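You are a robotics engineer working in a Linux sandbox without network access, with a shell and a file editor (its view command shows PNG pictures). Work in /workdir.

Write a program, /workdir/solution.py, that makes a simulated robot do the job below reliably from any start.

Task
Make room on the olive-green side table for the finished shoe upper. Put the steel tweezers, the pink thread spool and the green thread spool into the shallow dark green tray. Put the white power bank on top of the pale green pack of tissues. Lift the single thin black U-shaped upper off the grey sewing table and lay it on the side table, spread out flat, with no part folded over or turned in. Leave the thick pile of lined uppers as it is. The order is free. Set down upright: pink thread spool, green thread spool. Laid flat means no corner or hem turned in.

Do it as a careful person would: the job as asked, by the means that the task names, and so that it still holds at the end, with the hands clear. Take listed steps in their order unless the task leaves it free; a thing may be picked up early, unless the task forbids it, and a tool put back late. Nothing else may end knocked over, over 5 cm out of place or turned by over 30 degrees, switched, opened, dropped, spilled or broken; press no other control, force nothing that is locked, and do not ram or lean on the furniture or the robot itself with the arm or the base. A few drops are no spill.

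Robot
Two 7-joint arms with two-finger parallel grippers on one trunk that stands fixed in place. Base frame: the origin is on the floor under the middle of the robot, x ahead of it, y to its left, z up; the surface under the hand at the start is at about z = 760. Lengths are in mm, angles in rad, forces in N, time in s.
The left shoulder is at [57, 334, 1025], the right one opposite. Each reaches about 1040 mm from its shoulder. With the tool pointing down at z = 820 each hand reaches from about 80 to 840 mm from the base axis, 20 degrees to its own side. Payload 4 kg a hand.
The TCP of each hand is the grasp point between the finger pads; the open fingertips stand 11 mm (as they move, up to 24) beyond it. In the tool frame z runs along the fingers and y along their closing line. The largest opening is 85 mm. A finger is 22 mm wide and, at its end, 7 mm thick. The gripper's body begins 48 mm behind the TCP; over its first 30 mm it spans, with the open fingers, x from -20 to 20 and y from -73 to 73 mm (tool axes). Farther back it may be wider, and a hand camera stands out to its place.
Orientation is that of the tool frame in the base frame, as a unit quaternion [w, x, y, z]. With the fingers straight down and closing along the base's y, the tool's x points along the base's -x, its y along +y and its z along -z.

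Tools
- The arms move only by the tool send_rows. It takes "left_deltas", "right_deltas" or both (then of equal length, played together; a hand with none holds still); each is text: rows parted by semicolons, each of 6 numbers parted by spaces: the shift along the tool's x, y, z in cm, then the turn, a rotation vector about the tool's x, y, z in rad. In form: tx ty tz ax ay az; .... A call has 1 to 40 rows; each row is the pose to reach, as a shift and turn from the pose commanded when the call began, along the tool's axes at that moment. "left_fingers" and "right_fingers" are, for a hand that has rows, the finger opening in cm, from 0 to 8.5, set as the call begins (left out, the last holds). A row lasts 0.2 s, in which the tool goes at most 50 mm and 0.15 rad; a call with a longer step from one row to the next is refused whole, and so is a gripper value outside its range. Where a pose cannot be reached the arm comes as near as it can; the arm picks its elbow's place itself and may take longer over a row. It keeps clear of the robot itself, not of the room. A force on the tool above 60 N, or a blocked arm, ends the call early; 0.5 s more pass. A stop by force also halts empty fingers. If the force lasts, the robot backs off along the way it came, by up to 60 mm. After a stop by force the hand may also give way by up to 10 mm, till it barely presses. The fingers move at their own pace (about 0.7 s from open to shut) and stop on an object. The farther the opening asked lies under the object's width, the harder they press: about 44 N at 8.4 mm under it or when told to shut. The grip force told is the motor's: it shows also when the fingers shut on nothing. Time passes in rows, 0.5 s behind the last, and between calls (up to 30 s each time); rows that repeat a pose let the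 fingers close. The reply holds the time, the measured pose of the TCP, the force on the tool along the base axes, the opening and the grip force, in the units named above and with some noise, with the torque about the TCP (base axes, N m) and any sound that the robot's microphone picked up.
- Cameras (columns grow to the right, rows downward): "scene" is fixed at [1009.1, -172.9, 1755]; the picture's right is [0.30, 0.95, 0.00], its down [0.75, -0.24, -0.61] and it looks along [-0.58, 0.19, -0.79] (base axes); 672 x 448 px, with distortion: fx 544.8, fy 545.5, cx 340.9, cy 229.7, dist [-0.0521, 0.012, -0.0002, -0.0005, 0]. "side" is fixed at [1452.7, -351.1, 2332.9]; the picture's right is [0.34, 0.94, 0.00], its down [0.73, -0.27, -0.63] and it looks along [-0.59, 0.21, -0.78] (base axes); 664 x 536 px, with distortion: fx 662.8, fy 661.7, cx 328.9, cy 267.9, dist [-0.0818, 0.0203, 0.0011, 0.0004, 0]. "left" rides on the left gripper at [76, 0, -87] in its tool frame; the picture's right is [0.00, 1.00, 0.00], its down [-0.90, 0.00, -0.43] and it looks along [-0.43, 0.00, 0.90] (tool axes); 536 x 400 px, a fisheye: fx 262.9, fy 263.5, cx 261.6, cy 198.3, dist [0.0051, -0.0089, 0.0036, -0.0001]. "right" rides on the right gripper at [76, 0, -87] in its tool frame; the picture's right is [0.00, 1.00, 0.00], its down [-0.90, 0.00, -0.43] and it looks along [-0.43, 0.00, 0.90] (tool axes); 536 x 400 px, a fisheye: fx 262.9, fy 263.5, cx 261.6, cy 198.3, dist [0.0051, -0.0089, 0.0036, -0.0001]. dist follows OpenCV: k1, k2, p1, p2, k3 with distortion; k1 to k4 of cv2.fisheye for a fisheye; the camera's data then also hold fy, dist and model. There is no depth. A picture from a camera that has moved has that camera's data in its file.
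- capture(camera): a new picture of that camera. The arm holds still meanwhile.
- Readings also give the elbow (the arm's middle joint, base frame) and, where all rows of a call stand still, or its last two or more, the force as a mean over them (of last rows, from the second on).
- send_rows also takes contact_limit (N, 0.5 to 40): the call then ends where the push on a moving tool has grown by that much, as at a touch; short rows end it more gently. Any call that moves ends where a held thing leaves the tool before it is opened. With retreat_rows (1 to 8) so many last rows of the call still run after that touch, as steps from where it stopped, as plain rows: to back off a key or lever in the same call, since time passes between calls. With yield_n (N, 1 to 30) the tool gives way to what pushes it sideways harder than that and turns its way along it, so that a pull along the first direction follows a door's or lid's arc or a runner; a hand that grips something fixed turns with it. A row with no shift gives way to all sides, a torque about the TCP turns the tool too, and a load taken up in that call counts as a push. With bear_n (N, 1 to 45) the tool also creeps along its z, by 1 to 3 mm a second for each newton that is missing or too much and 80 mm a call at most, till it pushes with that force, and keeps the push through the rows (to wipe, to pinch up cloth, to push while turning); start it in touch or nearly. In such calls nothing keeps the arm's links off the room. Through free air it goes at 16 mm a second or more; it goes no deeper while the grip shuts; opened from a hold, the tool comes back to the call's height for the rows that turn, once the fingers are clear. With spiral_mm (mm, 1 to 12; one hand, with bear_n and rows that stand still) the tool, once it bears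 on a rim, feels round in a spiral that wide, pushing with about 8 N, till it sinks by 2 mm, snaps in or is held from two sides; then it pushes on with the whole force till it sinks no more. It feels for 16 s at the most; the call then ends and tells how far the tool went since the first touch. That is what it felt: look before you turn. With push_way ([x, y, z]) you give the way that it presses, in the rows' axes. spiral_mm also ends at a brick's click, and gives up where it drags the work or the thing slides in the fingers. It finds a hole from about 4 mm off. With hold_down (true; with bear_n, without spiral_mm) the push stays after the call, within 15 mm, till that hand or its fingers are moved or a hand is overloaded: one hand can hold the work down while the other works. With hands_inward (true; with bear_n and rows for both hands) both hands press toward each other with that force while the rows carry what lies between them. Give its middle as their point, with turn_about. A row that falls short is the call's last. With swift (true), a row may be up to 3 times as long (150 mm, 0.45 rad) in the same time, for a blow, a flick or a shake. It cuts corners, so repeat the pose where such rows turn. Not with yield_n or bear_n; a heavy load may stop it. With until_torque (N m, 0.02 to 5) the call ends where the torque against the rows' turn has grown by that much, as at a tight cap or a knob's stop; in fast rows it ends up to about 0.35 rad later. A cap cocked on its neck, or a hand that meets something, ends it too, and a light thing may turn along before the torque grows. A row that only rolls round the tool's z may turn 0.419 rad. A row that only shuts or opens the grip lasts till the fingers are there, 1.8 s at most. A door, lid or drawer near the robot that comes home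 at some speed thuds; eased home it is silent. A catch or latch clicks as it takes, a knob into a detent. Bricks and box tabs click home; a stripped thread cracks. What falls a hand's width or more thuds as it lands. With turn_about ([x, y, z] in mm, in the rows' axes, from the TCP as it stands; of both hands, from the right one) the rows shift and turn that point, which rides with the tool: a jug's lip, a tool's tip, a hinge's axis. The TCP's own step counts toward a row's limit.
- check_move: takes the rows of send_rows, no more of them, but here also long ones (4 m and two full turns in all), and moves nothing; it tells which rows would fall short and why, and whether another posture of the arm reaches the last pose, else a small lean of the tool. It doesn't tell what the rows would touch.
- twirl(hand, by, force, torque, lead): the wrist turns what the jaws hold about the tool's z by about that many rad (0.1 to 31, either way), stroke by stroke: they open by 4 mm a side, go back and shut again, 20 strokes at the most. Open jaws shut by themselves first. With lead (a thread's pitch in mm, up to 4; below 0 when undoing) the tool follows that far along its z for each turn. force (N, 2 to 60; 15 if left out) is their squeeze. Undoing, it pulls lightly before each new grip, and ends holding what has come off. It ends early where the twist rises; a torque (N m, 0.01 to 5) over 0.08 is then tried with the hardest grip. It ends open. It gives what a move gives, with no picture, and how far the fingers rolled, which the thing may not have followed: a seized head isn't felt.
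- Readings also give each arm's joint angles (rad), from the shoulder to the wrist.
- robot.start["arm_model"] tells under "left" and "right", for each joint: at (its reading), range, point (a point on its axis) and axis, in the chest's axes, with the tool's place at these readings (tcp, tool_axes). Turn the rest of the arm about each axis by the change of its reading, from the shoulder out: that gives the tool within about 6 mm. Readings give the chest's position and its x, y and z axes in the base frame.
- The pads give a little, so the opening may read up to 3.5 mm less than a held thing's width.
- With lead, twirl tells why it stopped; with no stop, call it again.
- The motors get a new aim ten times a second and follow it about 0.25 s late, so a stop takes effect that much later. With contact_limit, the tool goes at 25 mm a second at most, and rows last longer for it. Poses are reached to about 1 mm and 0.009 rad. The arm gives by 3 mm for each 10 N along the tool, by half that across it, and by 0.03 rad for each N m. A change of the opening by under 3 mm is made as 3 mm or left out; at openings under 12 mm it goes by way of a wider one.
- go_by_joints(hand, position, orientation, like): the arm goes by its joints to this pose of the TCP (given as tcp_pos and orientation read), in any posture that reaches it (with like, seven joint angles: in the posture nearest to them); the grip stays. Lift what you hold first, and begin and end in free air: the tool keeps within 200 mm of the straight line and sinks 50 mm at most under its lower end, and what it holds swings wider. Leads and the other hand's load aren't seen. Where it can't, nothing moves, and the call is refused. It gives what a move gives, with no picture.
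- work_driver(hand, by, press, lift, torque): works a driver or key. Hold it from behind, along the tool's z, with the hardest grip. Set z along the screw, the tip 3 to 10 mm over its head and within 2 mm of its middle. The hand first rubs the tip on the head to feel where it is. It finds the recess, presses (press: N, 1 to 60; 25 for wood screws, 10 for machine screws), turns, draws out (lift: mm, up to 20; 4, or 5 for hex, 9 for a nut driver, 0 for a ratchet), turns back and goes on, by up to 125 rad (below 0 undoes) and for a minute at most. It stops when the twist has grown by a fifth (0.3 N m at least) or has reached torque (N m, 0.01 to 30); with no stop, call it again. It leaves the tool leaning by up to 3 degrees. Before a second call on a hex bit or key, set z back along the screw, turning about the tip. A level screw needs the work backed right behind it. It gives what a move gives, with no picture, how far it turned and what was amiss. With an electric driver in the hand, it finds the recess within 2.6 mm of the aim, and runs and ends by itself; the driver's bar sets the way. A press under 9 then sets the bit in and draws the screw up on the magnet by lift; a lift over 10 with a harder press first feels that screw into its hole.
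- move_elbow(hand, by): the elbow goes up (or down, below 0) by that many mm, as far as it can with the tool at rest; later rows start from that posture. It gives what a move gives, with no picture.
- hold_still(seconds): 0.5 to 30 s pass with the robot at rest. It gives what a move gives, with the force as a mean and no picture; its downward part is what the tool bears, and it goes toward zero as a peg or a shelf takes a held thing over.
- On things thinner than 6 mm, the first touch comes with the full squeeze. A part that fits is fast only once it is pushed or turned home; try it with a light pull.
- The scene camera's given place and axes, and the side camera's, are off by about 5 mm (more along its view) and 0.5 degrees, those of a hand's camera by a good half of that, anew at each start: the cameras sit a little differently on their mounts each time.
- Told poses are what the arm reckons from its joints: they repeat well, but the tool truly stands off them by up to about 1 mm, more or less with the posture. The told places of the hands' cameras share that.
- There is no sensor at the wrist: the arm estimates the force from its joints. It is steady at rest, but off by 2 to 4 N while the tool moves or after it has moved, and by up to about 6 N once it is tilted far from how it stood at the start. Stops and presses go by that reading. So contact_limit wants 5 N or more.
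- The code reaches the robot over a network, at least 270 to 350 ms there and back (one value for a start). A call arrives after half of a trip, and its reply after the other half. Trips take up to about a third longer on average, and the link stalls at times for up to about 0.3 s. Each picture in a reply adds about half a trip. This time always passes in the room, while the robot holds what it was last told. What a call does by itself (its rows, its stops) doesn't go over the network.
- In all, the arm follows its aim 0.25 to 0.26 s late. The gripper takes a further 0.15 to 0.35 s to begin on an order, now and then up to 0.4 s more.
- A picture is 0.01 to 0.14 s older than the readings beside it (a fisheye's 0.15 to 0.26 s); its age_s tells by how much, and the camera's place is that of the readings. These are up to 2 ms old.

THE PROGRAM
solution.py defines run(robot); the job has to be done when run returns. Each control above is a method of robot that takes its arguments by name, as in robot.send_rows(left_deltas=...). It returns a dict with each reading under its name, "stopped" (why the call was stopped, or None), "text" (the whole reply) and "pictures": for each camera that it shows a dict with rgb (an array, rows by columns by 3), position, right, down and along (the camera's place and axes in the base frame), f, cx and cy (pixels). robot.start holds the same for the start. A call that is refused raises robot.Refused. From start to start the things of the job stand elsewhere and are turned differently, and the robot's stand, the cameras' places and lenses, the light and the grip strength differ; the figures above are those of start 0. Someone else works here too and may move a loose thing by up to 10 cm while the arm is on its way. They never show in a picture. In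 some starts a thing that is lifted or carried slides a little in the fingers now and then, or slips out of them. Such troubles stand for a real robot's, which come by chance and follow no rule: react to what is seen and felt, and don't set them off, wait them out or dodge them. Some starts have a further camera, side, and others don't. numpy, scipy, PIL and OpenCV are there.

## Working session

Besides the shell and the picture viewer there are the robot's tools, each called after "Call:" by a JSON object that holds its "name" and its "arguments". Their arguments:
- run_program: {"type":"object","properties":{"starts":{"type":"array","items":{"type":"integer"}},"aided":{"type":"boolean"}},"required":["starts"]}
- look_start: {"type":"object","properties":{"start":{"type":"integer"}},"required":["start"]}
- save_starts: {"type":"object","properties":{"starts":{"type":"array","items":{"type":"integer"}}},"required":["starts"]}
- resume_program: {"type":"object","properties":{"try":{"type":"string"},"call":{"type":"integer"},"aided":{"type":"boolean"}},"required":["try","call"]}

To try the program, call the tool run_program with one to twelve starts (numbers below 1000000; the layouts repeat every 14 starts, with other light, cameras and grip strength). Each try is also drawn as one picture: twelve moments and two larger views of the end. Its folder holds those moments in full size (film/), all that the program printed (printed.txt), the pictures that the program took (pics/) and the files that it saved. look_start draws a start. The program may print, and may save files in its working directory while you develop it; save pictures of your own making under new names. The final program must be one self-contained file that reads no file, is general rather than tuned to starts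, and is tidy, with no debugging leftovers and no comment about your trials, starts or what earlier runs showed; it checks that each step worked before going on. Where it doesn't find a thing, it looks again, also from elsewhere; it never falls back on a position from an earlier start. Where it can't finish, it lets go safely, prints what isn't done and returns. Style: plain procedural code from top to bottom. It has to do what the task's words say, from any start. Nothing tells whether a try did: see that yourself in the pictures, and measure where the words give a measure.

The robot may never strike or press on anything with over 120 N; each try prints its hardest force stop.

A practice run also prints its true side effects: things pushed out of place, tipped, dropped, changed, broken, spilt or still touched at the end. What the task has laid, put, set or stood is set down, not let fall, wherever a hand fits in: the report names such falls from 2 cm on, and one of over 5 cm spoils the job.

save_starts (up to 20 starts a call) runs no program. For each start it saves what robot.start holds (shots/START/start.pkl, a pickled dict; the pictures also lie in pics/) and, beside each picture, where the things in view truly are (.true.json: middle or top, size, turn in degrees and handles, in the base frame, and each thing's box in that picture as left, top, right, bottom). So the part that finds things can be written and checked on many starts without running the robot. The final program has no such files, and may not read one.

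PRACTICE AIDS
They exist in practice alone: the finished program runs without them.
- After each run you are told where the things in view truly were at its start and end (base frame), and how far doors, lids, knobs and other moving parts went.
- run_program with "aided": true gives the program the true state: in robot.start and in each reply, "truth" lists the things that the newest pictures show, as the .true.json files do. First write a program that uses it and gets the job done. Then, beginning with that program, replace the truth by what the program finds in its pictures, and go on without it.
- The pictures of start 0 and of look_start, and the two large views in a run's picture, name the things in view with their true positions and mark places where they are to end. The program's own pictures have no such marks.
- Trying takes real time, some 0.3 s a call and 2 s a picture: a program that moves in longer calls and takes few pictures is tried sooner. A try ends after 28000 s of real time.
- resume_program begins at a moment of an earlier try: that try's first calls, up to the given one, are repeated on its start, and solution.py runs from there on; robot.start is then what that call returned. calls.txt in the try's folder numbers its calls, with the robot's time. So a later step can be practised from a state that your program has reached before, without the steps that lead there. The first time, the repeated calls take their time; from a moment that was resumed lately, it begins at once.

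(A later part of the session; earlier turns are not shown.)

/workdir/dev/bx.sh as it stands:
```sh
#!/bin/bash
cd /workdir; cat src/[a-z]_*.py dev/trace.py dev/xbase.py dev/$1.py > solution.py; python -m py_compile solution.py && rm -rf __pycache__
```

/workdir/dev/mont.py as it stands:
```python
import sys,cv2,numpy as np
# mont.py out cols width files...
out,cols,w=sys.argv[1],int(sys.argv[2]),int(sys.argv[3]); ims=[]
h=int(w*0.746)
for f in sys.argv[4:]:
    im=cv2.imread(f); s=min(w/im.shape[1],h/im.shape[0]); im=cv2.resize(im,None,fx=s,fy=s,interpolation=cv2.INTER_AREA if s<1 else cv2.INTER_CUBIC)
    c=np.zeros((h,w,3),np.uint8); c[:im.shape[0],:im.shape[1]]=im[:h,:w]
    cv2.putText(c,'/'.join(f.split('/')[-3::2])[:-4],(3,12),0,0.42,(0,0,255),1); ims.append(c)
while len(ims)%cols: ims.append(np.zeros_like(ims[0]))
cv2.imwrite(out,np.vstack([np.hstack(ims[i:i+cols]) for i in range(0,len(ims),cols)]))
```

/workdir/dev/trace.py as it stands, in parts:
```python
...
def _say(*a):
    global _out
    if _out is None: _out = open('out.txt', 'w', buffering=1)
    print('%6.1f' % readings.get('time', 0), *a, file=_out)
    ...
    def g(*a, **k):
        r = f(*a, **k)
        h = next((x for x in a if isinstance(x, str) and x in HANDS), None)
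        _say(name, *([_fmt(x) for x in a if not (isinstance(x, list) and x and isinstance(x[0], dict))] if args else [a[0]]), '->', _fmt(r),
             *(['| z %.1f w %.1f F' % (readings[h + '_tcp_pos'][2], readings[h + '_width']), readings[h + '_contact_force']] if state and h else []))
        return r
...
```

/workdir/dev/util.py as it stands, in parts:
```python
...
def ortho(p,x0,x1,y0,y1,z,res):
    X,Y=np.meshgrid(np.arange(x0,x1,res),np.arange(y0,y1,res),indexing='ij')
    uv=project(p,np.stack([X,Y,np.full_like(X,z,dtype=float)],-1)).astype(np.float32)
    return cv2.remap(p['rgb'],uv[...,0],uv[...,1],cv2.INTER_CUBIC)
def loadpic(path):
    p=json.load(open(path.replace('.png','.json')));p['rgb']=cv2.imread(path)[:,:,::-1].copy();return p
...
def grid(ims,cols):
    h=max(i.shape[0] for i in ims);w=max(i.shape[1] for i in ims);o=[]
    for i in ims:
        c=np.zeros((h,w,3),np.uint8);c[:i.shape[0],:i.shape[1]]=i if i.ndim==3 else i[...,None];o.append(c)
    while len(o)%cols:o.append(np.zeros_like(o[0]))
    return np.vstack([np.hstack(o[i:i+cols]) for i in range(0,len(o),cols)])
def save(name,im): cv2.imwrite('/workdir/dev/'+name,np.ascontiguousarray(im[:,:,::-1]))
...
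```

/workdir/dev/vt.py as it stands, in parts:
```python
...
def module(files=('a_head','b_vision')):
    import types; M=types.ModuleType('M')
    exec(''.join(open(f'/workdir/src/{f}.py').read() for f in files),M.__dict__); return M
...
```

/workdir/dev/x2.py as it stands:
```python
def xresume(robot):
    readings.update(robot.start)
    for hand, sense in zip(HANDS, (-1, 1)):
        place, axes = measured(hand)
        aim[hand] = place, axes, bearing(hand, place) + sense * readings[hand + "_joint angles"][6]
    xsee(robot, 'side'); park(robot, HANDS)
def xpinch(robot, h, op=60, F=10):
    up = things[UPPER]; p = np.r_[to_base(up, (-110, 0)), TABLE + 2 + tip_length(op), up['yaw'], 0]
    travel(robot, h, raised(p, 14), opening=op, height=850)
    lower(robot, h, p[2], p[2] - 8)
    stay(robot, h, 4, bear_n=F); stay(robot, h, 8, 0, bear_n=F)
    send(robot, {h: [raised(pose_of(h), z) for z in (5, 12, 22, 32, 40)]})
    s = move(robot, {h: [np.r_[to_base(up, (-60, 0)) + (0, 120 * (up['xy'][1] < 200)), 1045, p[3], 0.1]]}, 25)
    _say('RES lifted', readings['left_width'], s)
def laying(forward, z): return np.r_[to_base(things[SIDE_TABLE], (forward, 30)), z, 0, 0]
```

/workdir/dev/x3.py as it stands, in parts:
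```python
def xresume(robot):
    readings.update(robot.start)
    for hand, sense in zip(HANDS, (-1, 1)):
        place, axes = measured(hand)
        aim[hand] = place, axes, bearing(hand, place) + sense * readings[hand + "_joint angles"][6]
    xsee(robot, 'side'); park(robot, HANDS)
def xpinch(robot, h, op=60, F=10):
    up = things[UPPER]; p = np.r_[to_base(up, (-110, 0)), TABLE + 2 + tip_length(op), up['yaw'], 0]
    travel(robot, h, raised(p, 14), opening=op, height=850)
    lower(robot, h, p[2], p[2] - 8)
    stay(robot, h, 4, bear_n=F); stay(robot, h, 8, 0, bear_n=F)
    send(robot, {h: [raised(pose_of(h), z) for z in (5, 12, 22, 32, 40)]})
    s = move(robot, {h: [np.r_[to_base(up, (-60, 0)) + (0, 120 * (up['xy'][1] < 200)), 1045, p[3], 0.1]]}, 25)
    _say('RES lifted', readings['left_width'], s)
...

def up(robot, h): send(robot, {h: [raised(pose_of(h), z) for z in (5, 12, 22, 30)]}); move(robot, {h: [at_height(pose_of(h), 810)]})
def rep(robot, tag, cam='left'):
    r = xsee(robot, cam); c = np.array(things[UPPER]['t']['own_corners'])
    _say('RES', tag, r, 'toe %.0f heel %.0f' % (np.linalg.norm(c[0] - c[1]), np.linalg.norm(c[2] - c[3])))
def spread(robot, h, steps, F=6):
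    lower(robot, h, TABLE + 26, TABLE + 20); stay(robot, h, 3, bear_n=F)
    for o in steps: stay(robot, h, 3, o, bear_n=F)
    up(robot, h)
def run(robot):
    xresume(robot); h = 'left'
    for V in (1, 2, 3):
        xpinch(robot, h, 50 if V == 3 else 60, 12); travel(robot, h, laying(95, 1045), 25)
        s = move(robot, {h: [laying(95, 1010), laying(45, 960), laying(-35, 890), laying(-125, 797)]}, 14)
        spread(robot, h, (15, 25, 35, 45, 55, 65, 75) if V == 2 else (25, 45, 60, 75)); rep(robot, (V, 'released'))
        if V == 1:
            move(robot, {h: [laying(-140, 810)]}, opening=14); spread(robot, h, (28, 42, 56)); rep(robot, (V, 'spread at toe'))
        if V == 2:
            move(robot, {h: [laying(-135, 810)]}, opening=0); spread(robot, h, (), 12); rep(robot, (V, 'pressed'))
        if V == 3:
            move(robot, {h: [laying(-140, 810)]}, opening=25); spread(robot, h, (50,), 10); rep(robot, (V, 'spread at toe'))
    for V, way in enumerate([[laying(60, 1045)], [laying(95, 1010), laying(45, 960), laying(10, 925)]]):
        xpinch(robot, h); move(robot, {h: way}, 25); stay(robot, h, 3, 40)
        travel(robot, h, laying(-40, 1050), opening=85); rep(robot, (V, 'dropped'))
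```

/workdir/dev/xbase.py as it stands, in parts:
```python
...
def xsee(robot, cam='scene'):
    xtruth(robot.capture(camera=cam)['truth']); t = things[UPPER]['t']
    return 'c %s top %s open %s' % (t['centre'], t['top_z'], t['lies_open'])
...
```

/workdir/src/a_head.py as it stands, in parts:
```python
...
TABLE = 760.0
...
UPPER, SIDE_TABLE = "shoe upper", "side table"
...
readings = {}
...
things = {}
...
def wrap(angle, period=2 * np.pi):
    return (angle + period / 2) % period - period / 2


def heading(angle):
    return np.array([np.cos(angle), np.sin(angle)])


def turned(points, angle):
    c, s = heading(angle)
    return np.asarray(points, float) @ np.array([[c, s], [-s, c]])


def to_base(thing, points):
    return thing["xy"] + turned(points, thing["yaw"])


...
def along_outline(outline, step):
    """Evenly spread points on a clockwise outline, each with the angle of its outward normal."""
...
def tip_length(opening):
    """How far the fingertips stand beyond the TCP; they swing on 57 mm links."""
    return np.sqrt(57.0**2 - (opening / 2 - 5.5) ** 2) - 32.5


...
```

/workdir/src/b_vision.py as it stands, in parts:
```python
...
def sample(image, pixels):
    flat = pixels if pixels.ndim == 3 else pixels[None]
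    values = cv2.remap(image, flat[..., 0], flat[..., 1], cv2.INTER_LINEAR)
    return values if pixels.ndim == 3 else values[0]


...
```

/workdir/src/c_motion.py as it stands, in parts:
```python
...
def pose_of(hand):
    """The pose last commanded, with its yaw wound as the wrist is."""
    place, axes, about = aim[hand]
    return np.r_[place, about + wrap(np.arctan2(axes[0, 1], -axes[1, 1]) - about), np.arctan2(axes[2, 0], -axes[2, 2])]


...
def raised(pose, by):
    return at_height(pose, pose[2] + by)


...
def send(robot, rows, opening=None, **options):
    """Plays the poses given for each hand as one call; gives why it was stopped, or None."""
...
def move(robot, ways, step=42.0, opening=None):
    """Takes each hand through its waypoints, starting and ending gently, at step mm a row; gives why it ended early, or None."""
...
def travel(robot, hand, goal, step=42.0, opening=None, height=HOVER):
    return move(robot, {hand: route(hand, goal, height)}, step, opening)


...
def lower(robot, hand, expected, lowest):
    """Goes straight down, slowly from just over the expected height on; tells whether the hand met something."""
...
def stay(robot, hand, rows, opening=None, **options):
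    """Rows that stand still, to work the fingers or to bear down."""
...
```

```bash
cd /workdir; R=$(ls -d runs/* | tail -1); grep -E 'RES|stopped in' $R/out.txt | cut -c1-200; python dev/mont.py dev/m.png 3 500 $(ls $R/pics/*left.png | tail -4) $R/film/11* $R/film/10*
```

```text
 236.9 RES lifted 4.3 None
 262.8 RES (1, 'released') c [570.0, 388.0, 768.0] top 793.0 open 0.71 toe 82 heel 66
 277.4 RES (1, 'spread at toe') c [561.0, 386.0, 768.0] top 790.0 open 0.69 toe 96 heel 68
 292.4 RES lifted 3.5 None
 321.2 RES (2, 'released') c [567.0, 430.0, 768.0] top 794.0 open 0.68 toe 93 heel 65
 330.8 RES (2, 'pressed') c [567.0, 431.0, 768.0] top 795.0 open 0.68 toe 93 heel 65
 346.4 RES lifted 3.5 None
 369.9 RES (3, 'released') c [559.0, 443.0, 768.0] top 797.0 open 0.72 toe 102 heel 86
 380.3 !! send left err 16 [445 430 811 -0.00 0.00] w 44.8 stopped in row 3 (left hand): the held thing left the tool; the commanded pose is now the measured one | 
 381.9 RES (3, 'spread at toe') c [559.0, 443.0, 768.0] top 797.0 open 0.72 toe 102 heel 86
 396.8 RES lifted 3.5 None
 402.9 RES (0, 'dropped') c [592.0, 491.0, 770.0] top 810.0 open 0.61 toe 88 heel 24
 414.9 !! send left err 15 [486 520 827 -0.25 0.00] w 0.0 stopped in row 4 (left hand): the held thing left the tool; the commanded pose is now the measured one | 
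 418.1 RES lifted 0.0 None
 425.7 RES (1, 'dropped') c [604.0, 507.0, 770.0] top 811.0 open 0.59 toe 101 heel 31
```

View /workdir/dev/m.png

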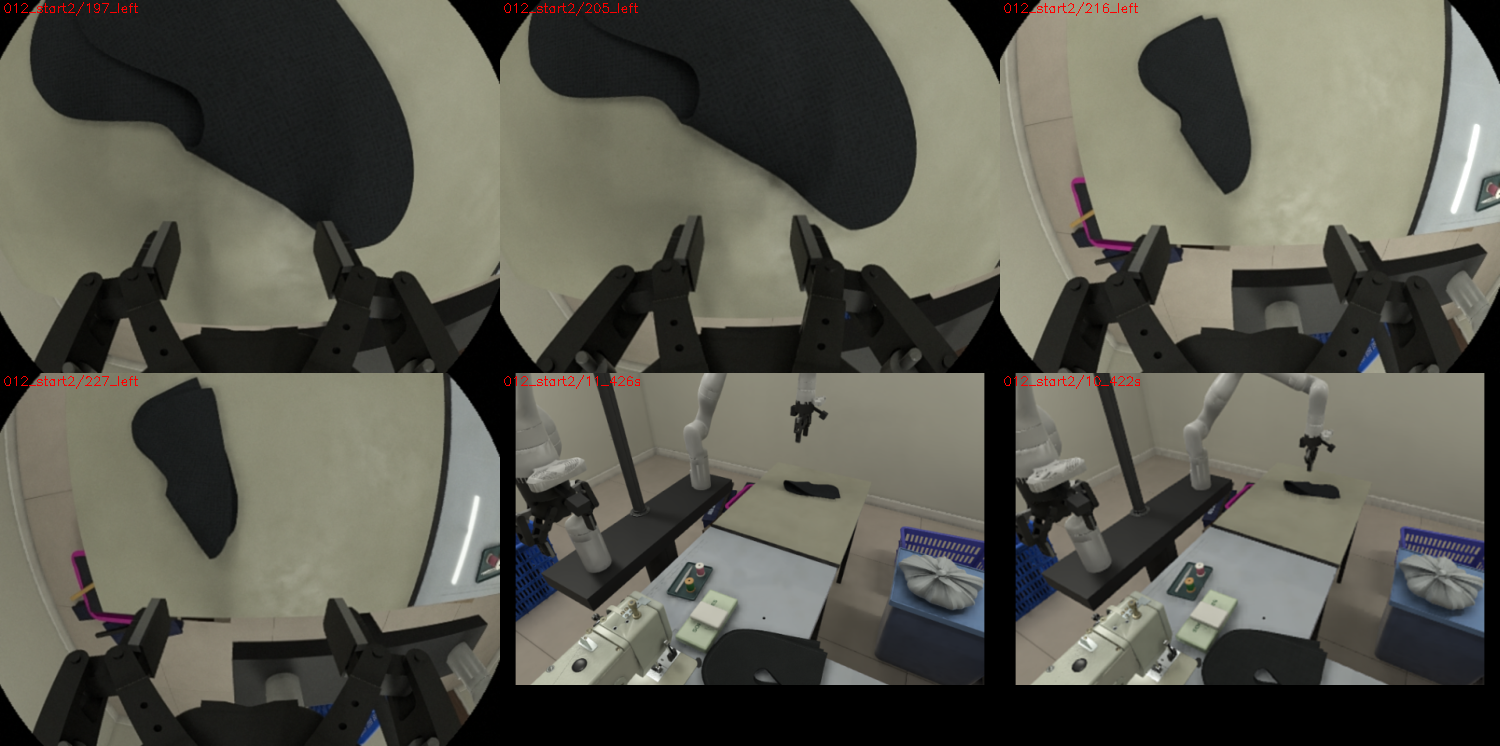

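```bash
cd /workdir
ls runs/012_start2/film runs/011_start2/film | tr '\n' ' '; python - <<'E'
import cv2,glob,numpy as np
fs=sorted(glob.glob('runs/012_start2/film/*'))[:3]+sorted(glob.glob('runs/011_start2/pics/*side.png'))[-1:]+sorted(glob.glob('runs/011_start2/film/*'))[1:5]
ims=[]
for f in fs:
    im=cv2.imread(f);h,w=im.shape[:2];c=im[:int(h*.75),int(w*.4):int(w*.9)];c=cv2.resize(c,(380,380));cv2.putText(c,f[5:8]+f[-12:],(3,14),0,.5,(0,0,255));ims.append(c)
cv2.imwrite('dev/m.png',np.vstack([np.hstack(ims[:4]),np.hstack(ims[4:])]))
E
```

```text
runs/011_start2/film: 00_0s.png 01_30s.png 02_50s.png 03_76s.png 04_96s.png 05_121s.png 06_148s.png 07_176s.png 08_214s.png 09_271s.png 10_318s.png 11_373s.png  runs/012_start2/film: 00_212s.png 01_225s.png 02_241s.png 03_271s.png 04_287s.png 05_304s.png 06_321s.png 07_341s.png 08_359s.png 09_399s.png 10_422s.png 11_426s.png 
```

View /workdir/dev/m.png

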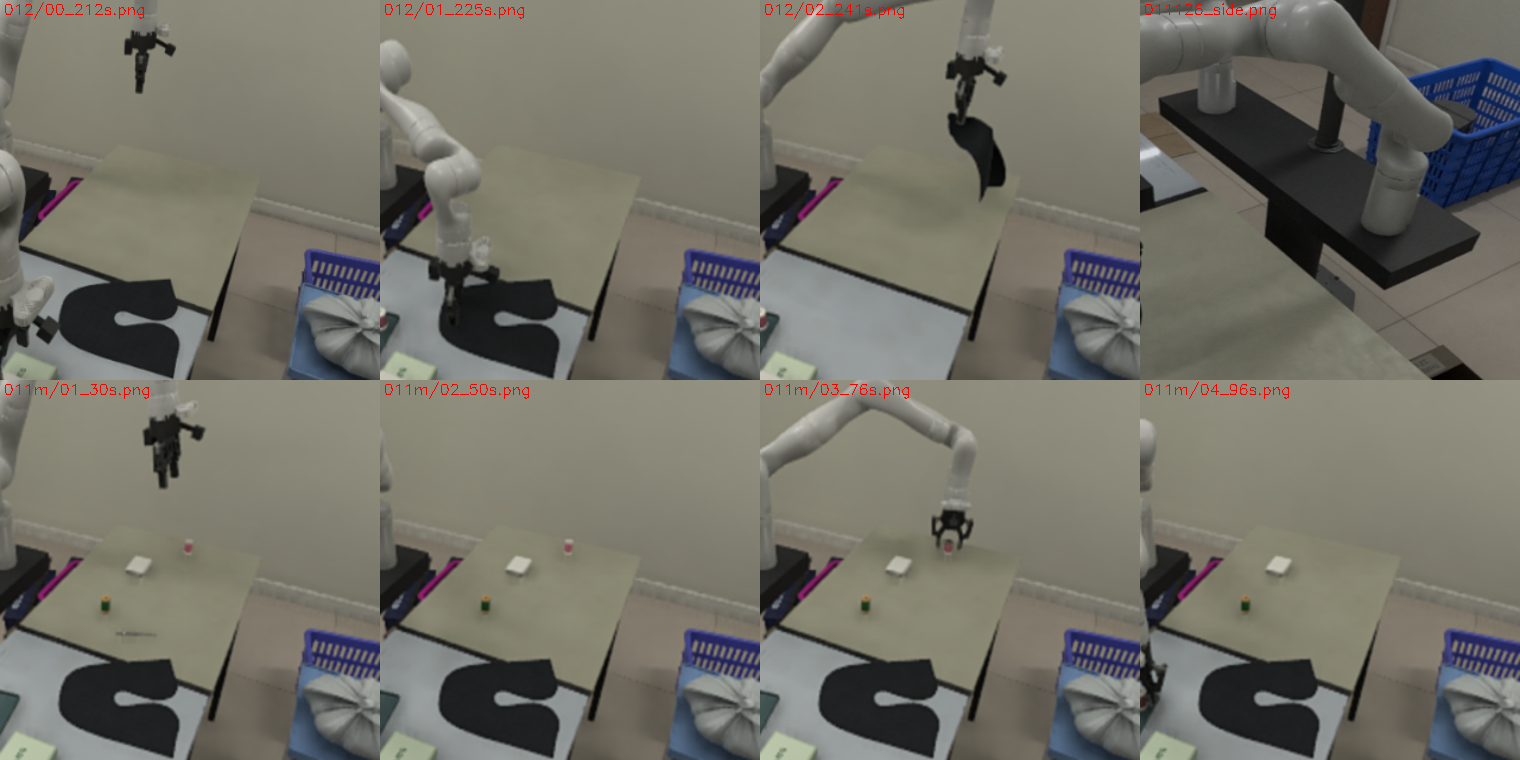

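```bash
cd /workdir && python - <<'E'
s=open('dev/x3.py').read()
a=s[:s.index('def xpinch')];b=s[s.index('def up(robot'):s.index('def run(robot)')]
open('dev/x4.py','w').write(a+b+'''
def laying(left, z): return np.r_[to_base(things[SIDE_TABLE], (-15, left)), z, 0, 0]
def xpinch(robot, h, u=-100, op=60, F=10):
    U = things[UPPER]; p = np.r_[to_base(U, (u, 0)), TABLE + 2 + tip_length(op), wrap(U['yaw'] - np.pi / 2), 0]
    travel(robot, h, raised(p, 14), opening=op, height=850)
    lower(robot, h, p[2], p[2] - 8)
    stay(robot, h, 4, bear_n=F); stay(robot, h, 8, 0, bear_n=F)
    send(robot, {h: [raised(pose_of(h), z) for z in (5, 12, 22, 32, 40)]})
    s = move(robot, {h: [np.r_[to_base(U, (-60, 0)) + (0, 120 * (U['xy'][1] < 200)), 1045, p[3], 0]]}, 25)
    _say('RES lifted', readings['left_width'], s)
def run(robot):
    xresume(robot); h = 'left'
    for V, (u, op) in enumerate([(-100, 60), (-108, 55), (-90, 70), (-125, 60)]):
        xpinch(robot, h, u, op); travel(robot, h, laying(220, 1045), 25)
        _say('RES hang', xsee(robot, 'scene'), things[UPPER]['t']['own_corners'])
        s = move(robot, {h: [laying(210, 1000), laying(120, 930), laying(10, 860), laying(-70, 797)]}, 16)
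        _say('RES down', xsee(robot, 'scene'), things[UPPER]['t']['own_corners'])
        if V % 2 == 0: spread(robot, h, (25, 45, 60, 75))
        else: stay(robot, h, 2, 60); up(robot, h)
        travel(robot, h, np.r_[to_base(things[SIDE_TABLE], (-50, 30)), 1000, 0, 0], opening=85); rep(robot, (V, 'released'))
''')
E
dev/bx.sh x4
```

```text
(no output)
```

Call:
{"name": "resume_program", "arguments": {"try": "009_start2", "call": 88, "aided": true}}

```text
start 2: the program ran to its end; ended at 390 s after 77 calls; force stops 0; side effects: none; picture: runs/013_start2/film.png
truly, at the start (base frame, mm): tweezers middle [614.0, 154.0, 764.0], turned -157.0 degrees; bobbin tray middle [431.0, -253.0, 765.0], turned -80.0 degrees; thread spool middle [615.0, 654.0, 781.0], turned 147.0 degrees; thread spool middle [500.0, 216.0, 781.0], turned 54.0 degrees; power bank middle [502.0, 474.0, 770.0], turned 0.0 degrees; pack of tissues middle [571.0, -356.0, 772.0], turned 3.0 degrees; shoe upper middle [674.0, -67.0, 762.0], its own corners [[563.0, -3.0, 762.0], [559.0, -158.0, 762.0], [827.0, -166.0, 762.0], [731.0, 107.0, 762.0]], 100% lying open; side table top [570.0, 450.0, 760.0], turned -90.0 degrees
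truly, at the end (base frame, mm): tweezers middle [408.0, -258.0, 768.0], turned 101.0 degrees; bobbin tray middle [430.0, -254.0, 765.0], turned -80.0 degrees; thread spool middle [443.0, -214.0, 785.0], turned 152.0 degrees; thread spool middle [455.0, -285.0, 785.0], turned 36.0 degrees; power bank middle [577.0, -357.0, 794.0], turned 92.0 degrees; pack of tissues middle [571.0, -356.0, 772.0], turned 3.0 degrees; shoe upper middle [589.0, 446.0, 771.0], its own corners [[482.0, 380.0, 762.0], [617.0, 314.0, 763.0], [749.0, 522.0, 802.0], [456.0, 579.0, 762.0]], 98% lying open; side table top [570.0, 450.0, 760.0], turned -90.0 degrees; pre-tension nut middle [463.0, -575.0, 980.0], turned to 135.0 degrees (shut 0.0, open 270.0); foot pressure screw middle [548.0, -537.0, 1019.0], turned to 135.0 degrees (shut 0.0, open 270.0); tension nut middle [470.0, -574.0, 877.0], turned to 135.0 degrees (shut 0.0, open 270.0); winder spindle middle [550.0, -725.0, 996.0], turned to 0.0 degrees (shut 0.0, open 360.0); winder latch middle [533.0, -762.0, 1003.0], turned to 0.0 degrees (shut 0.0, open 48.0); foot lifter middle [589.0, -520.0, 862.0], turned to -0.0 degrees (shut 0.0, open 80.0); stitch length dial middle [459.0, -762.0, 892.0], turned to 90.0 degrees (shut 0.0, open 180.0); seam key middle [556.0, -825.0, 1025.0], slid to -0.0 (shut 0.0, open 3.0)
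truly, parts that move: foot lifter turns from 0 (shut) to 80 (open) degrees: -0 at the start, -0 to -0 on the way, -0 at the end; slide plate slides from 0 (shut) to 45 (open) mm: -0 at the start, -0 to -0 on the way, -0 at the end; presser foot slides from 0 (shut) to 13 (open) mm: -0 at the start, -0 to -0 on the way, -0 at the end; foot pressure screw turns from 0 (shut) to 270 (open) degrees: 135 at the start, 135 to 135 on the way, 135 at the end; pre-tension nut turns from 0 (shut) to 270 (open) degrees: 135 at the start, 135 to 135 on the way, 135 at the end; winder spindle turns from 0 (shut) to 360 (open) degrees: 0 at the start, 0 to 0 on the way, 0 at the end; winder latch turns from 0 (shut) to 48 (open) degrees: 0 at the start, 0 to 0 on the way, 0 at the end; seam key slides from 0 (shut) to 3 (open) mm: -0 at the start, -0 to -0 on the way, -0 at the end
```

```bash
cd /workdir; R=$(ls -d runs/* | tail -1); grep -E 'RES|stopped in' $R/out.txt | cut -c1-200 | sed 's/\.0\b//g'; python - $R <<'E'
import cv2,glob,numpy as np,sys
R=sys.argv[1];S=sorted(glob.glob(R+'/pics/*scene.png'))[-8:];Lf=sorted(glob.glob(R+'/pics/*left.png'))[-4:]
def c(f):
    im=cv2.imread(f)
    if 'scene' in f: im=im[20:260,340:600]
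    return cv2.resize(im,(330,290))
cv2.imwrite('dev/m.png',np.vstack([np.hstack([c(f) for f in r]) for r in (S[::2],S[1::2],Lf)]))
E
```

```text
 239 RES lifted 5.1 None
 245.8 RES hang c [576, 630, 936] top 1040 open 0.22 [[474, 621, 1011], [600, 589, 1013], [724, 648, 841], [448, 647, 817]]
 253.3 RES down c [574, 414, 765] top 789 open 1 [[475, 335, 767], [597, 295, 769], [723, 514, 762], [440, 532, 762]]
 271.1 RES (0, 'released') c [571, 439, 762] top 766 open 1 toe 150 heel 294
 287.6 RES lifted 4.1 None
 291 RES hang c [577, 630, 935] top 1036 open 0.27 [[476, 619, 1011], [600, 589, 1011], [727, 621, 840], [445, 640, 817]]
 298.4 RES down c [576, 414, 765] top 789 open 1 [[476, 336, 768], [599, 297, 767], [726, 512, 762], [444, 533, 762]]
 306.6 RES (1, 'released') c [577, 422, 762] top 767 open 1 toe 148 heel 293
 325.6 RES lifted 4.9 None
 329 RES hang c [568, 617, 956] top 1048 open 0.23 [[480, 620, 1040], [588, 592, 1010], [689, 556, 851], [434, 644, 853]]
 336.5 RES down c [587, 391, 769] top 801 open 0.97 [[479, 334, 793], [586, 300, 768], [757, 447, 762], [477, 529, 762]]
 353.6 RES (2, 'released') c [580, 421, 762] top 767 open 1 toe 146 heel 295
 370.4 RES lifted 2.4 None
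 373.8 RES hang c [580, 619, 900] top 1040 open 0.12 [[477, 623, 975], [612, 623, 1040], [729, 627, 800], [450, 619, 777]]
 381.2 RES down c [588, 439, 773] top 826 open 0.9 [[480, 374, 762], [612, 324, 793], [750, 510, 812], [458, 574, 762]]
 389.2 RES (3, 'released') c [589, 446, 771] top 824 open 0.98 toe 150 heel 301
```

View /workdir/dev/m.png

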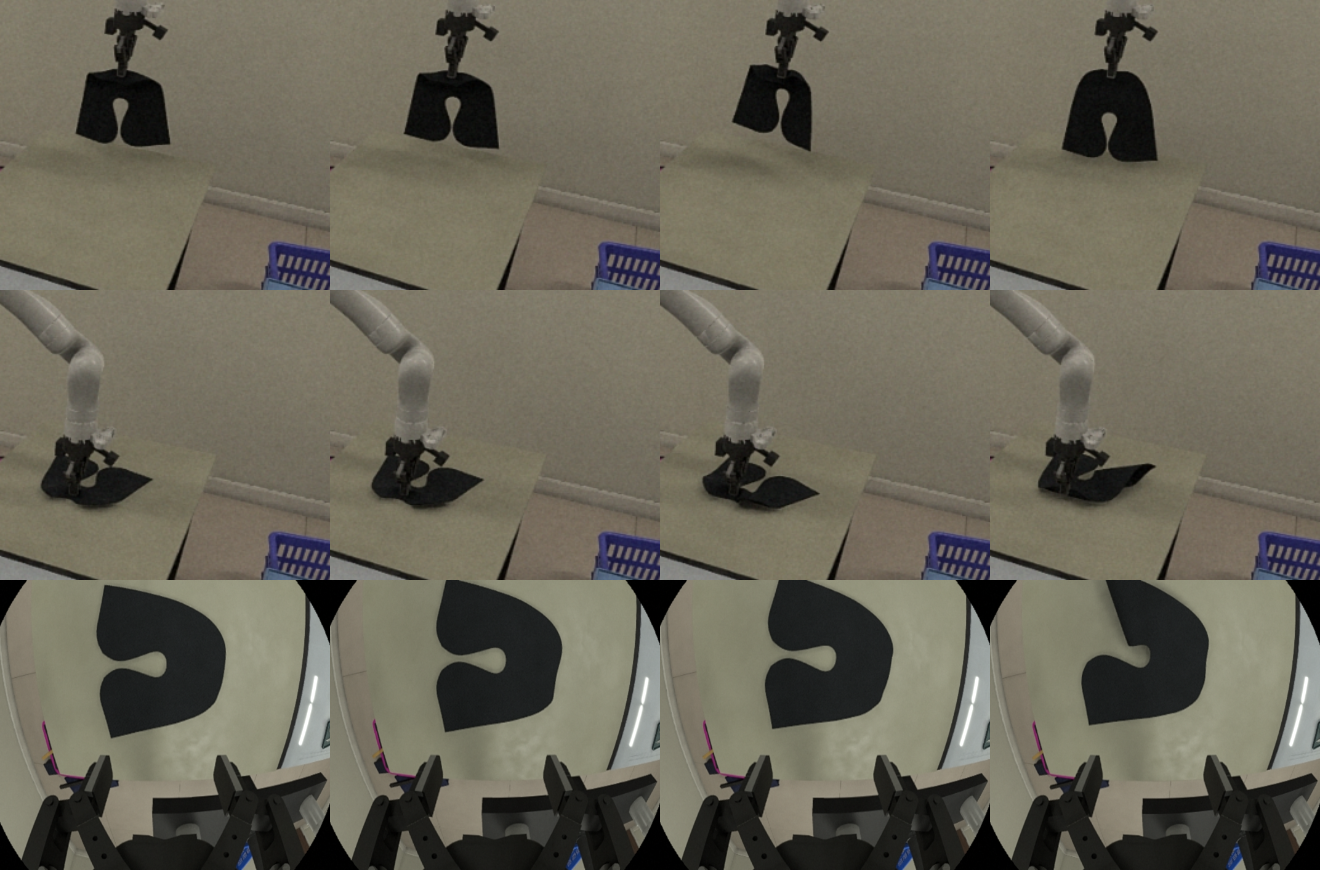

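```bash
cd /workdir/dev
cat > cv.py <<'E'
from vt import *
import glob
M=module()
def overlay(f,c,k=2.0):
    p=U.loadpic(f);im=U.ortho(p,c[0]-200,c[0]+200,c[1]-190,c[1]+190,762,1/k);g=im.mean(2);m=(g<0.5*np.median(g[g>90])).astype(np.float32)
    from scipy.optimize import minimize
    mb=cv2.GaussianBlur(m,(0,0),3);pts,n=M.along_outline(M.UPPER_OUTLINE,8);o=M.heading(n).T;keep=pts[:,0]>-90
    def cost(q):
        a=[((M.turned((pts+s*3*o)[keep],q[2]/100)+q[:2]+(200,190))*k)[:,::-1].astype(np.float32) for s in(-1,1)]
        return -(M.sample(mb,a[0])-M.sample(mb,a[1])).mean()
    q=min((minimize(cost,[0,0,y],method='Nelder-Mead',options=dict(initial_simplex=np.array([0,0,y])+np.vstack([np.zeros(3),8*np.eye(3)]))) for y in (130,145,160)),key=lambda r:r.fun).x
    im=np.clip(im*1.6,0,255).astype(np.uint8)
    cv2.polylines(im,[((M.turned(M.UPPER_OUTLINE,q[2]/100)+q[:2]+(200,190))*k)[:,::-1].astype(np.int32)],True,(255,0,0),1)
    return im
if __name__=='__main__':
    fs=sorted(glob.glob('../runs/013_start2/pics/*left.png'))[-4:-1]
    U.save('m.png',U.grid([overlay(f,c)[150:650,20:420] for f,c in zip(fs,[(571,439),(577,422),(580,421)])],3))
E
python cv.py
```

```text
(no output)
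```

View /workdir/dev/m.png

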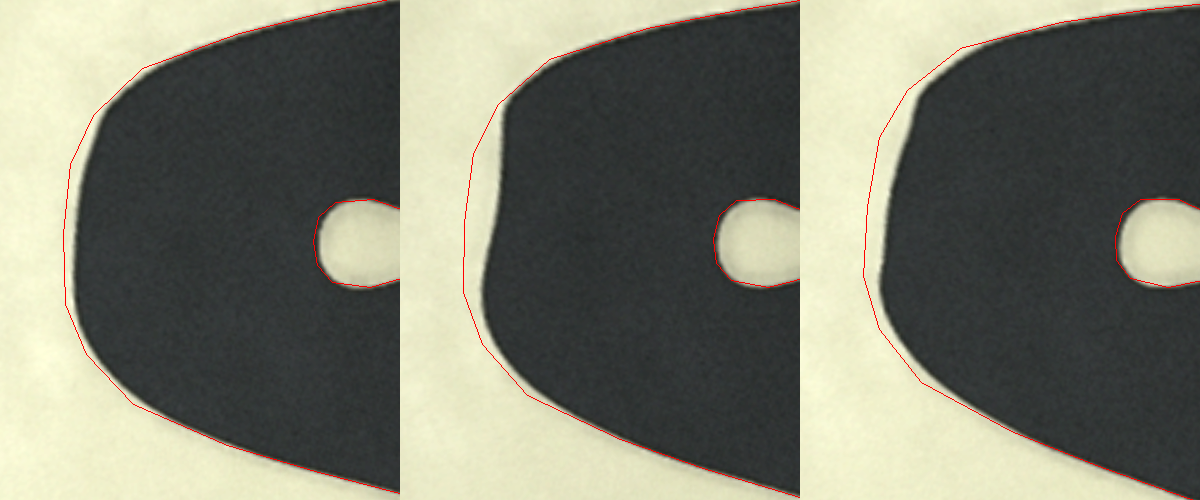

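```bash
cd /workdir && python - <<'E'
s=open('dev/x4.py').read()
open('dev/x5.py','w').write(s[:s.index('def run(robot)')]+'''
def pics(robot, h, tag):
    U = things[UPPER]; xsee(robot, 'left'); U = things[UPPER]
    toe = to_base(U, (-130, 0))
    travel(robot, h, np.r_[toe + (-20, 0), 850, 0, -0.4], opening=85, height=850); robot.capture(camera='left')
    travel(robot, h, np.r_[U['xy'] + (-50, 0), 960, 0, 0]); rep(robot, tag)
def run(robot):
    xresume(robot); h = 'left'
    xpinch(robot, h, -92, 60); travel(robot, h, laying(270, 1030), 25)
    move(robot, {h: [laying(150, 965), laying(0, 850), laying(-70, 797)]}, 16)
    stay(robot, h, 2, 60); up(robot, h); pics(robot, h, 'plain')
    U = things[UPPER]; p = np.r_[to_base(U, (-102, 0)), 800, wrap(U['yaw'] - np.pi / 2), 0]
    travel(robot, h, p, opening=30, height=850); spread(robot, h, (42, 54, 66)); pics(robot, h, 'stroked')
    xpinch(robot, h, -88, 55, 12); travel(robot, h, laying(270, 1030), 25)
    move(robot, {h: [laying(150, 965), laying(0, 850), laying(-70, 797)]}, 16)
    spread(robot, h, (25, 45, 60, 75)); pics(robot, h, 'spread')
''')
E
dev/bx.sh x5
```

```text
(no output)
```

Call:
{"name": "resume_program", "arguments": {"try": "009_start2", "call": 88, "aided": true}}

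```text
start 2: the program ran to its end; ended at 330 s after 55 calls; force stops 0; side effects: none; picture: runs/014_start2/film.png
truly, at the start (base frame, mm): tweezers middle [614.0, 154.0, 764.0], turned -157.0 degrees; bobbin tray middle [431.0, -253.0, 765.0], turned -80.0 degrees; thread spool middle [615.0, 654.0, 781.0], turned 147.0 degrees; thread spool middle [500.0, 216.0, 781.0], turned 54.0 degrees; power bank middle [502.0, 474.0, 770.0], turned 0.0 degrees; pack of tissues middle [571.0, -356.0, 772.0], turned 3.0 degrees; shoe upper middle [674.0, -67.0, 762.0], its own corners [[563.0, -3.0, 762.0], [559.0, -158.0, 762.0], [827.0, -166.0, 762.0], [731.0, 107.0, 762.0]], 100% lying open; side table top [570.0, 450.0, 760.0], turned -90.0 degrees
truly, at the end (base frame, mm): tweezers middle [408.0, -258.0, 768.0], turned 101.0 degrees; bobbin tray middle [430.0, -254.0, 765.0], turned -80.0 degrees; thread spool middle [443.0, -214.0, 785.0], turned 152.0 degrees; thread spool middle [455.0, -285.0, 785.0], turned 36.0 degrees; power bank middle [577.0, -357.0, 794.0], turned 92.0 degrees; pack of tissues middle [571.0, -356.0, 772.0], turned 3.0 degrees; shoe upper middle [577.0, 407.0, 762.0], its own corners [[473.0, 333.0, 762.0], [607.0, 266.0, 762.0], [731.0, 503.0, 762.0], [444.0, 532.0, 762.0]], 100% lying open; side table top [570.0, 450.0, 760.0], turned -90.0 degrees; pre-tension nut middle [463.0, -575.0, 980.0], turned to 135.0 degrees (shut 0.0, open 270.0); foot pressure screw middle [548.0, -537.0, 1019.0], turned to 135.0 degrees (shut 0.0, open 270.0); tension nut middle [470.0, -574.0, 877.0], turned to 135.0 degrees (shut 0.0, open 270.0); winder spindle middle [550.0, -725.0, 996.0], turned to 0.0 degrees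 (shut 0.0, open 360.0); winder latch middle [533.0, -762.0, 1003.0], turned to 0.0 degrees (shut 0.0, open 48.0); foot lifter middle [589.0, -520.0, 862.0], turned to -0.0 degrees (shut 0.0, open 80.0); stitch length dial middle [459.0, -762.0, 892.0], turned to 90.0 degrees (shut 0.0, open 180.0); seam key middle [556.0, -825.0, 1025.0], slid to -0.0 (shut 0.0, open 3.0)
truly, parts that move: foot lifter turns from 0 (shut) to 80 (open) degrees: -0 at the start, -0 to -0 on the way, -0 at the end; slide plate slides from 0 (shut) to 45 (open) mm: -0 at the start, -0 to -0 on the way, -0 at the end; presser foot slides from 0 (shut) to 13 (open) mm: -0 at the start, -0 to -0 on the way, -0 at the end; foot pressure screw turns from 0 (shut) to 270 (open) degrees: 135 at the start, 135 to 135 on the way, 135 at the end; pre-tension nut turns from 0 (shut) to 270 (open) degrees: 135 at the start, 135 to 135 on the way, 135 at the end; winder spindle turns from 0 (shut) to 360 (open) degrees: 0 at the start, 0 to 0 on the way, 0 at the end; winder latch turns from 0 (shut) to 48 (open) degrees: 0 at the start, 0 to 0 on the way, 0 at the end; seam key slides from 0 (shut) to 3 (open) mm: -0 at the start, -0 to -0 on the way, -0 at the end
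```

```bash
cd /workdir; R=$(ls -d runs/* | tail -1); grep -E 'RES|stopped in' $R/out.txt | cut -c1-160 | sed 's/\.0\b//g'; cd dev; python - ../$R <<'E'
from cv import *
import re
R=sys.argv[1];Lf=sorted(glob.glob(R+'/pics/*left.png'))[-9:]
C=[tuple(map(float,m)) for m in re.findall(r'RES \w+ c \[([\d.]+), ([\d.]+)',open(R+'/out.txt').read())]
a=[overlay(f,c)[200:600,20:420] for f,c in zip(Lf[2::3],C)]
b=[cv2.resize(np.clip(U.loadpic(f)['rgb'][20:300,130:410]*3.0,0,255).astype(np.uint8),(400,400)) for f in Lf[1::3]]
U.save('m.png',U.grid(a+b,3))
E
```

```text
 236.3 RES lifted 3.5 None
 261.6 RES plain c [575, 404, 762] top 771 open 1 toe 143 heel 298
 282.2 RES stroked c [573, 418, 762] top 767 open 1 toe 147 heel 296
 298.4 RES lifted 4.1 None
 329.2 RES spread c [577, 407, 762] top 767 open 1 toe 150 heel 288
```

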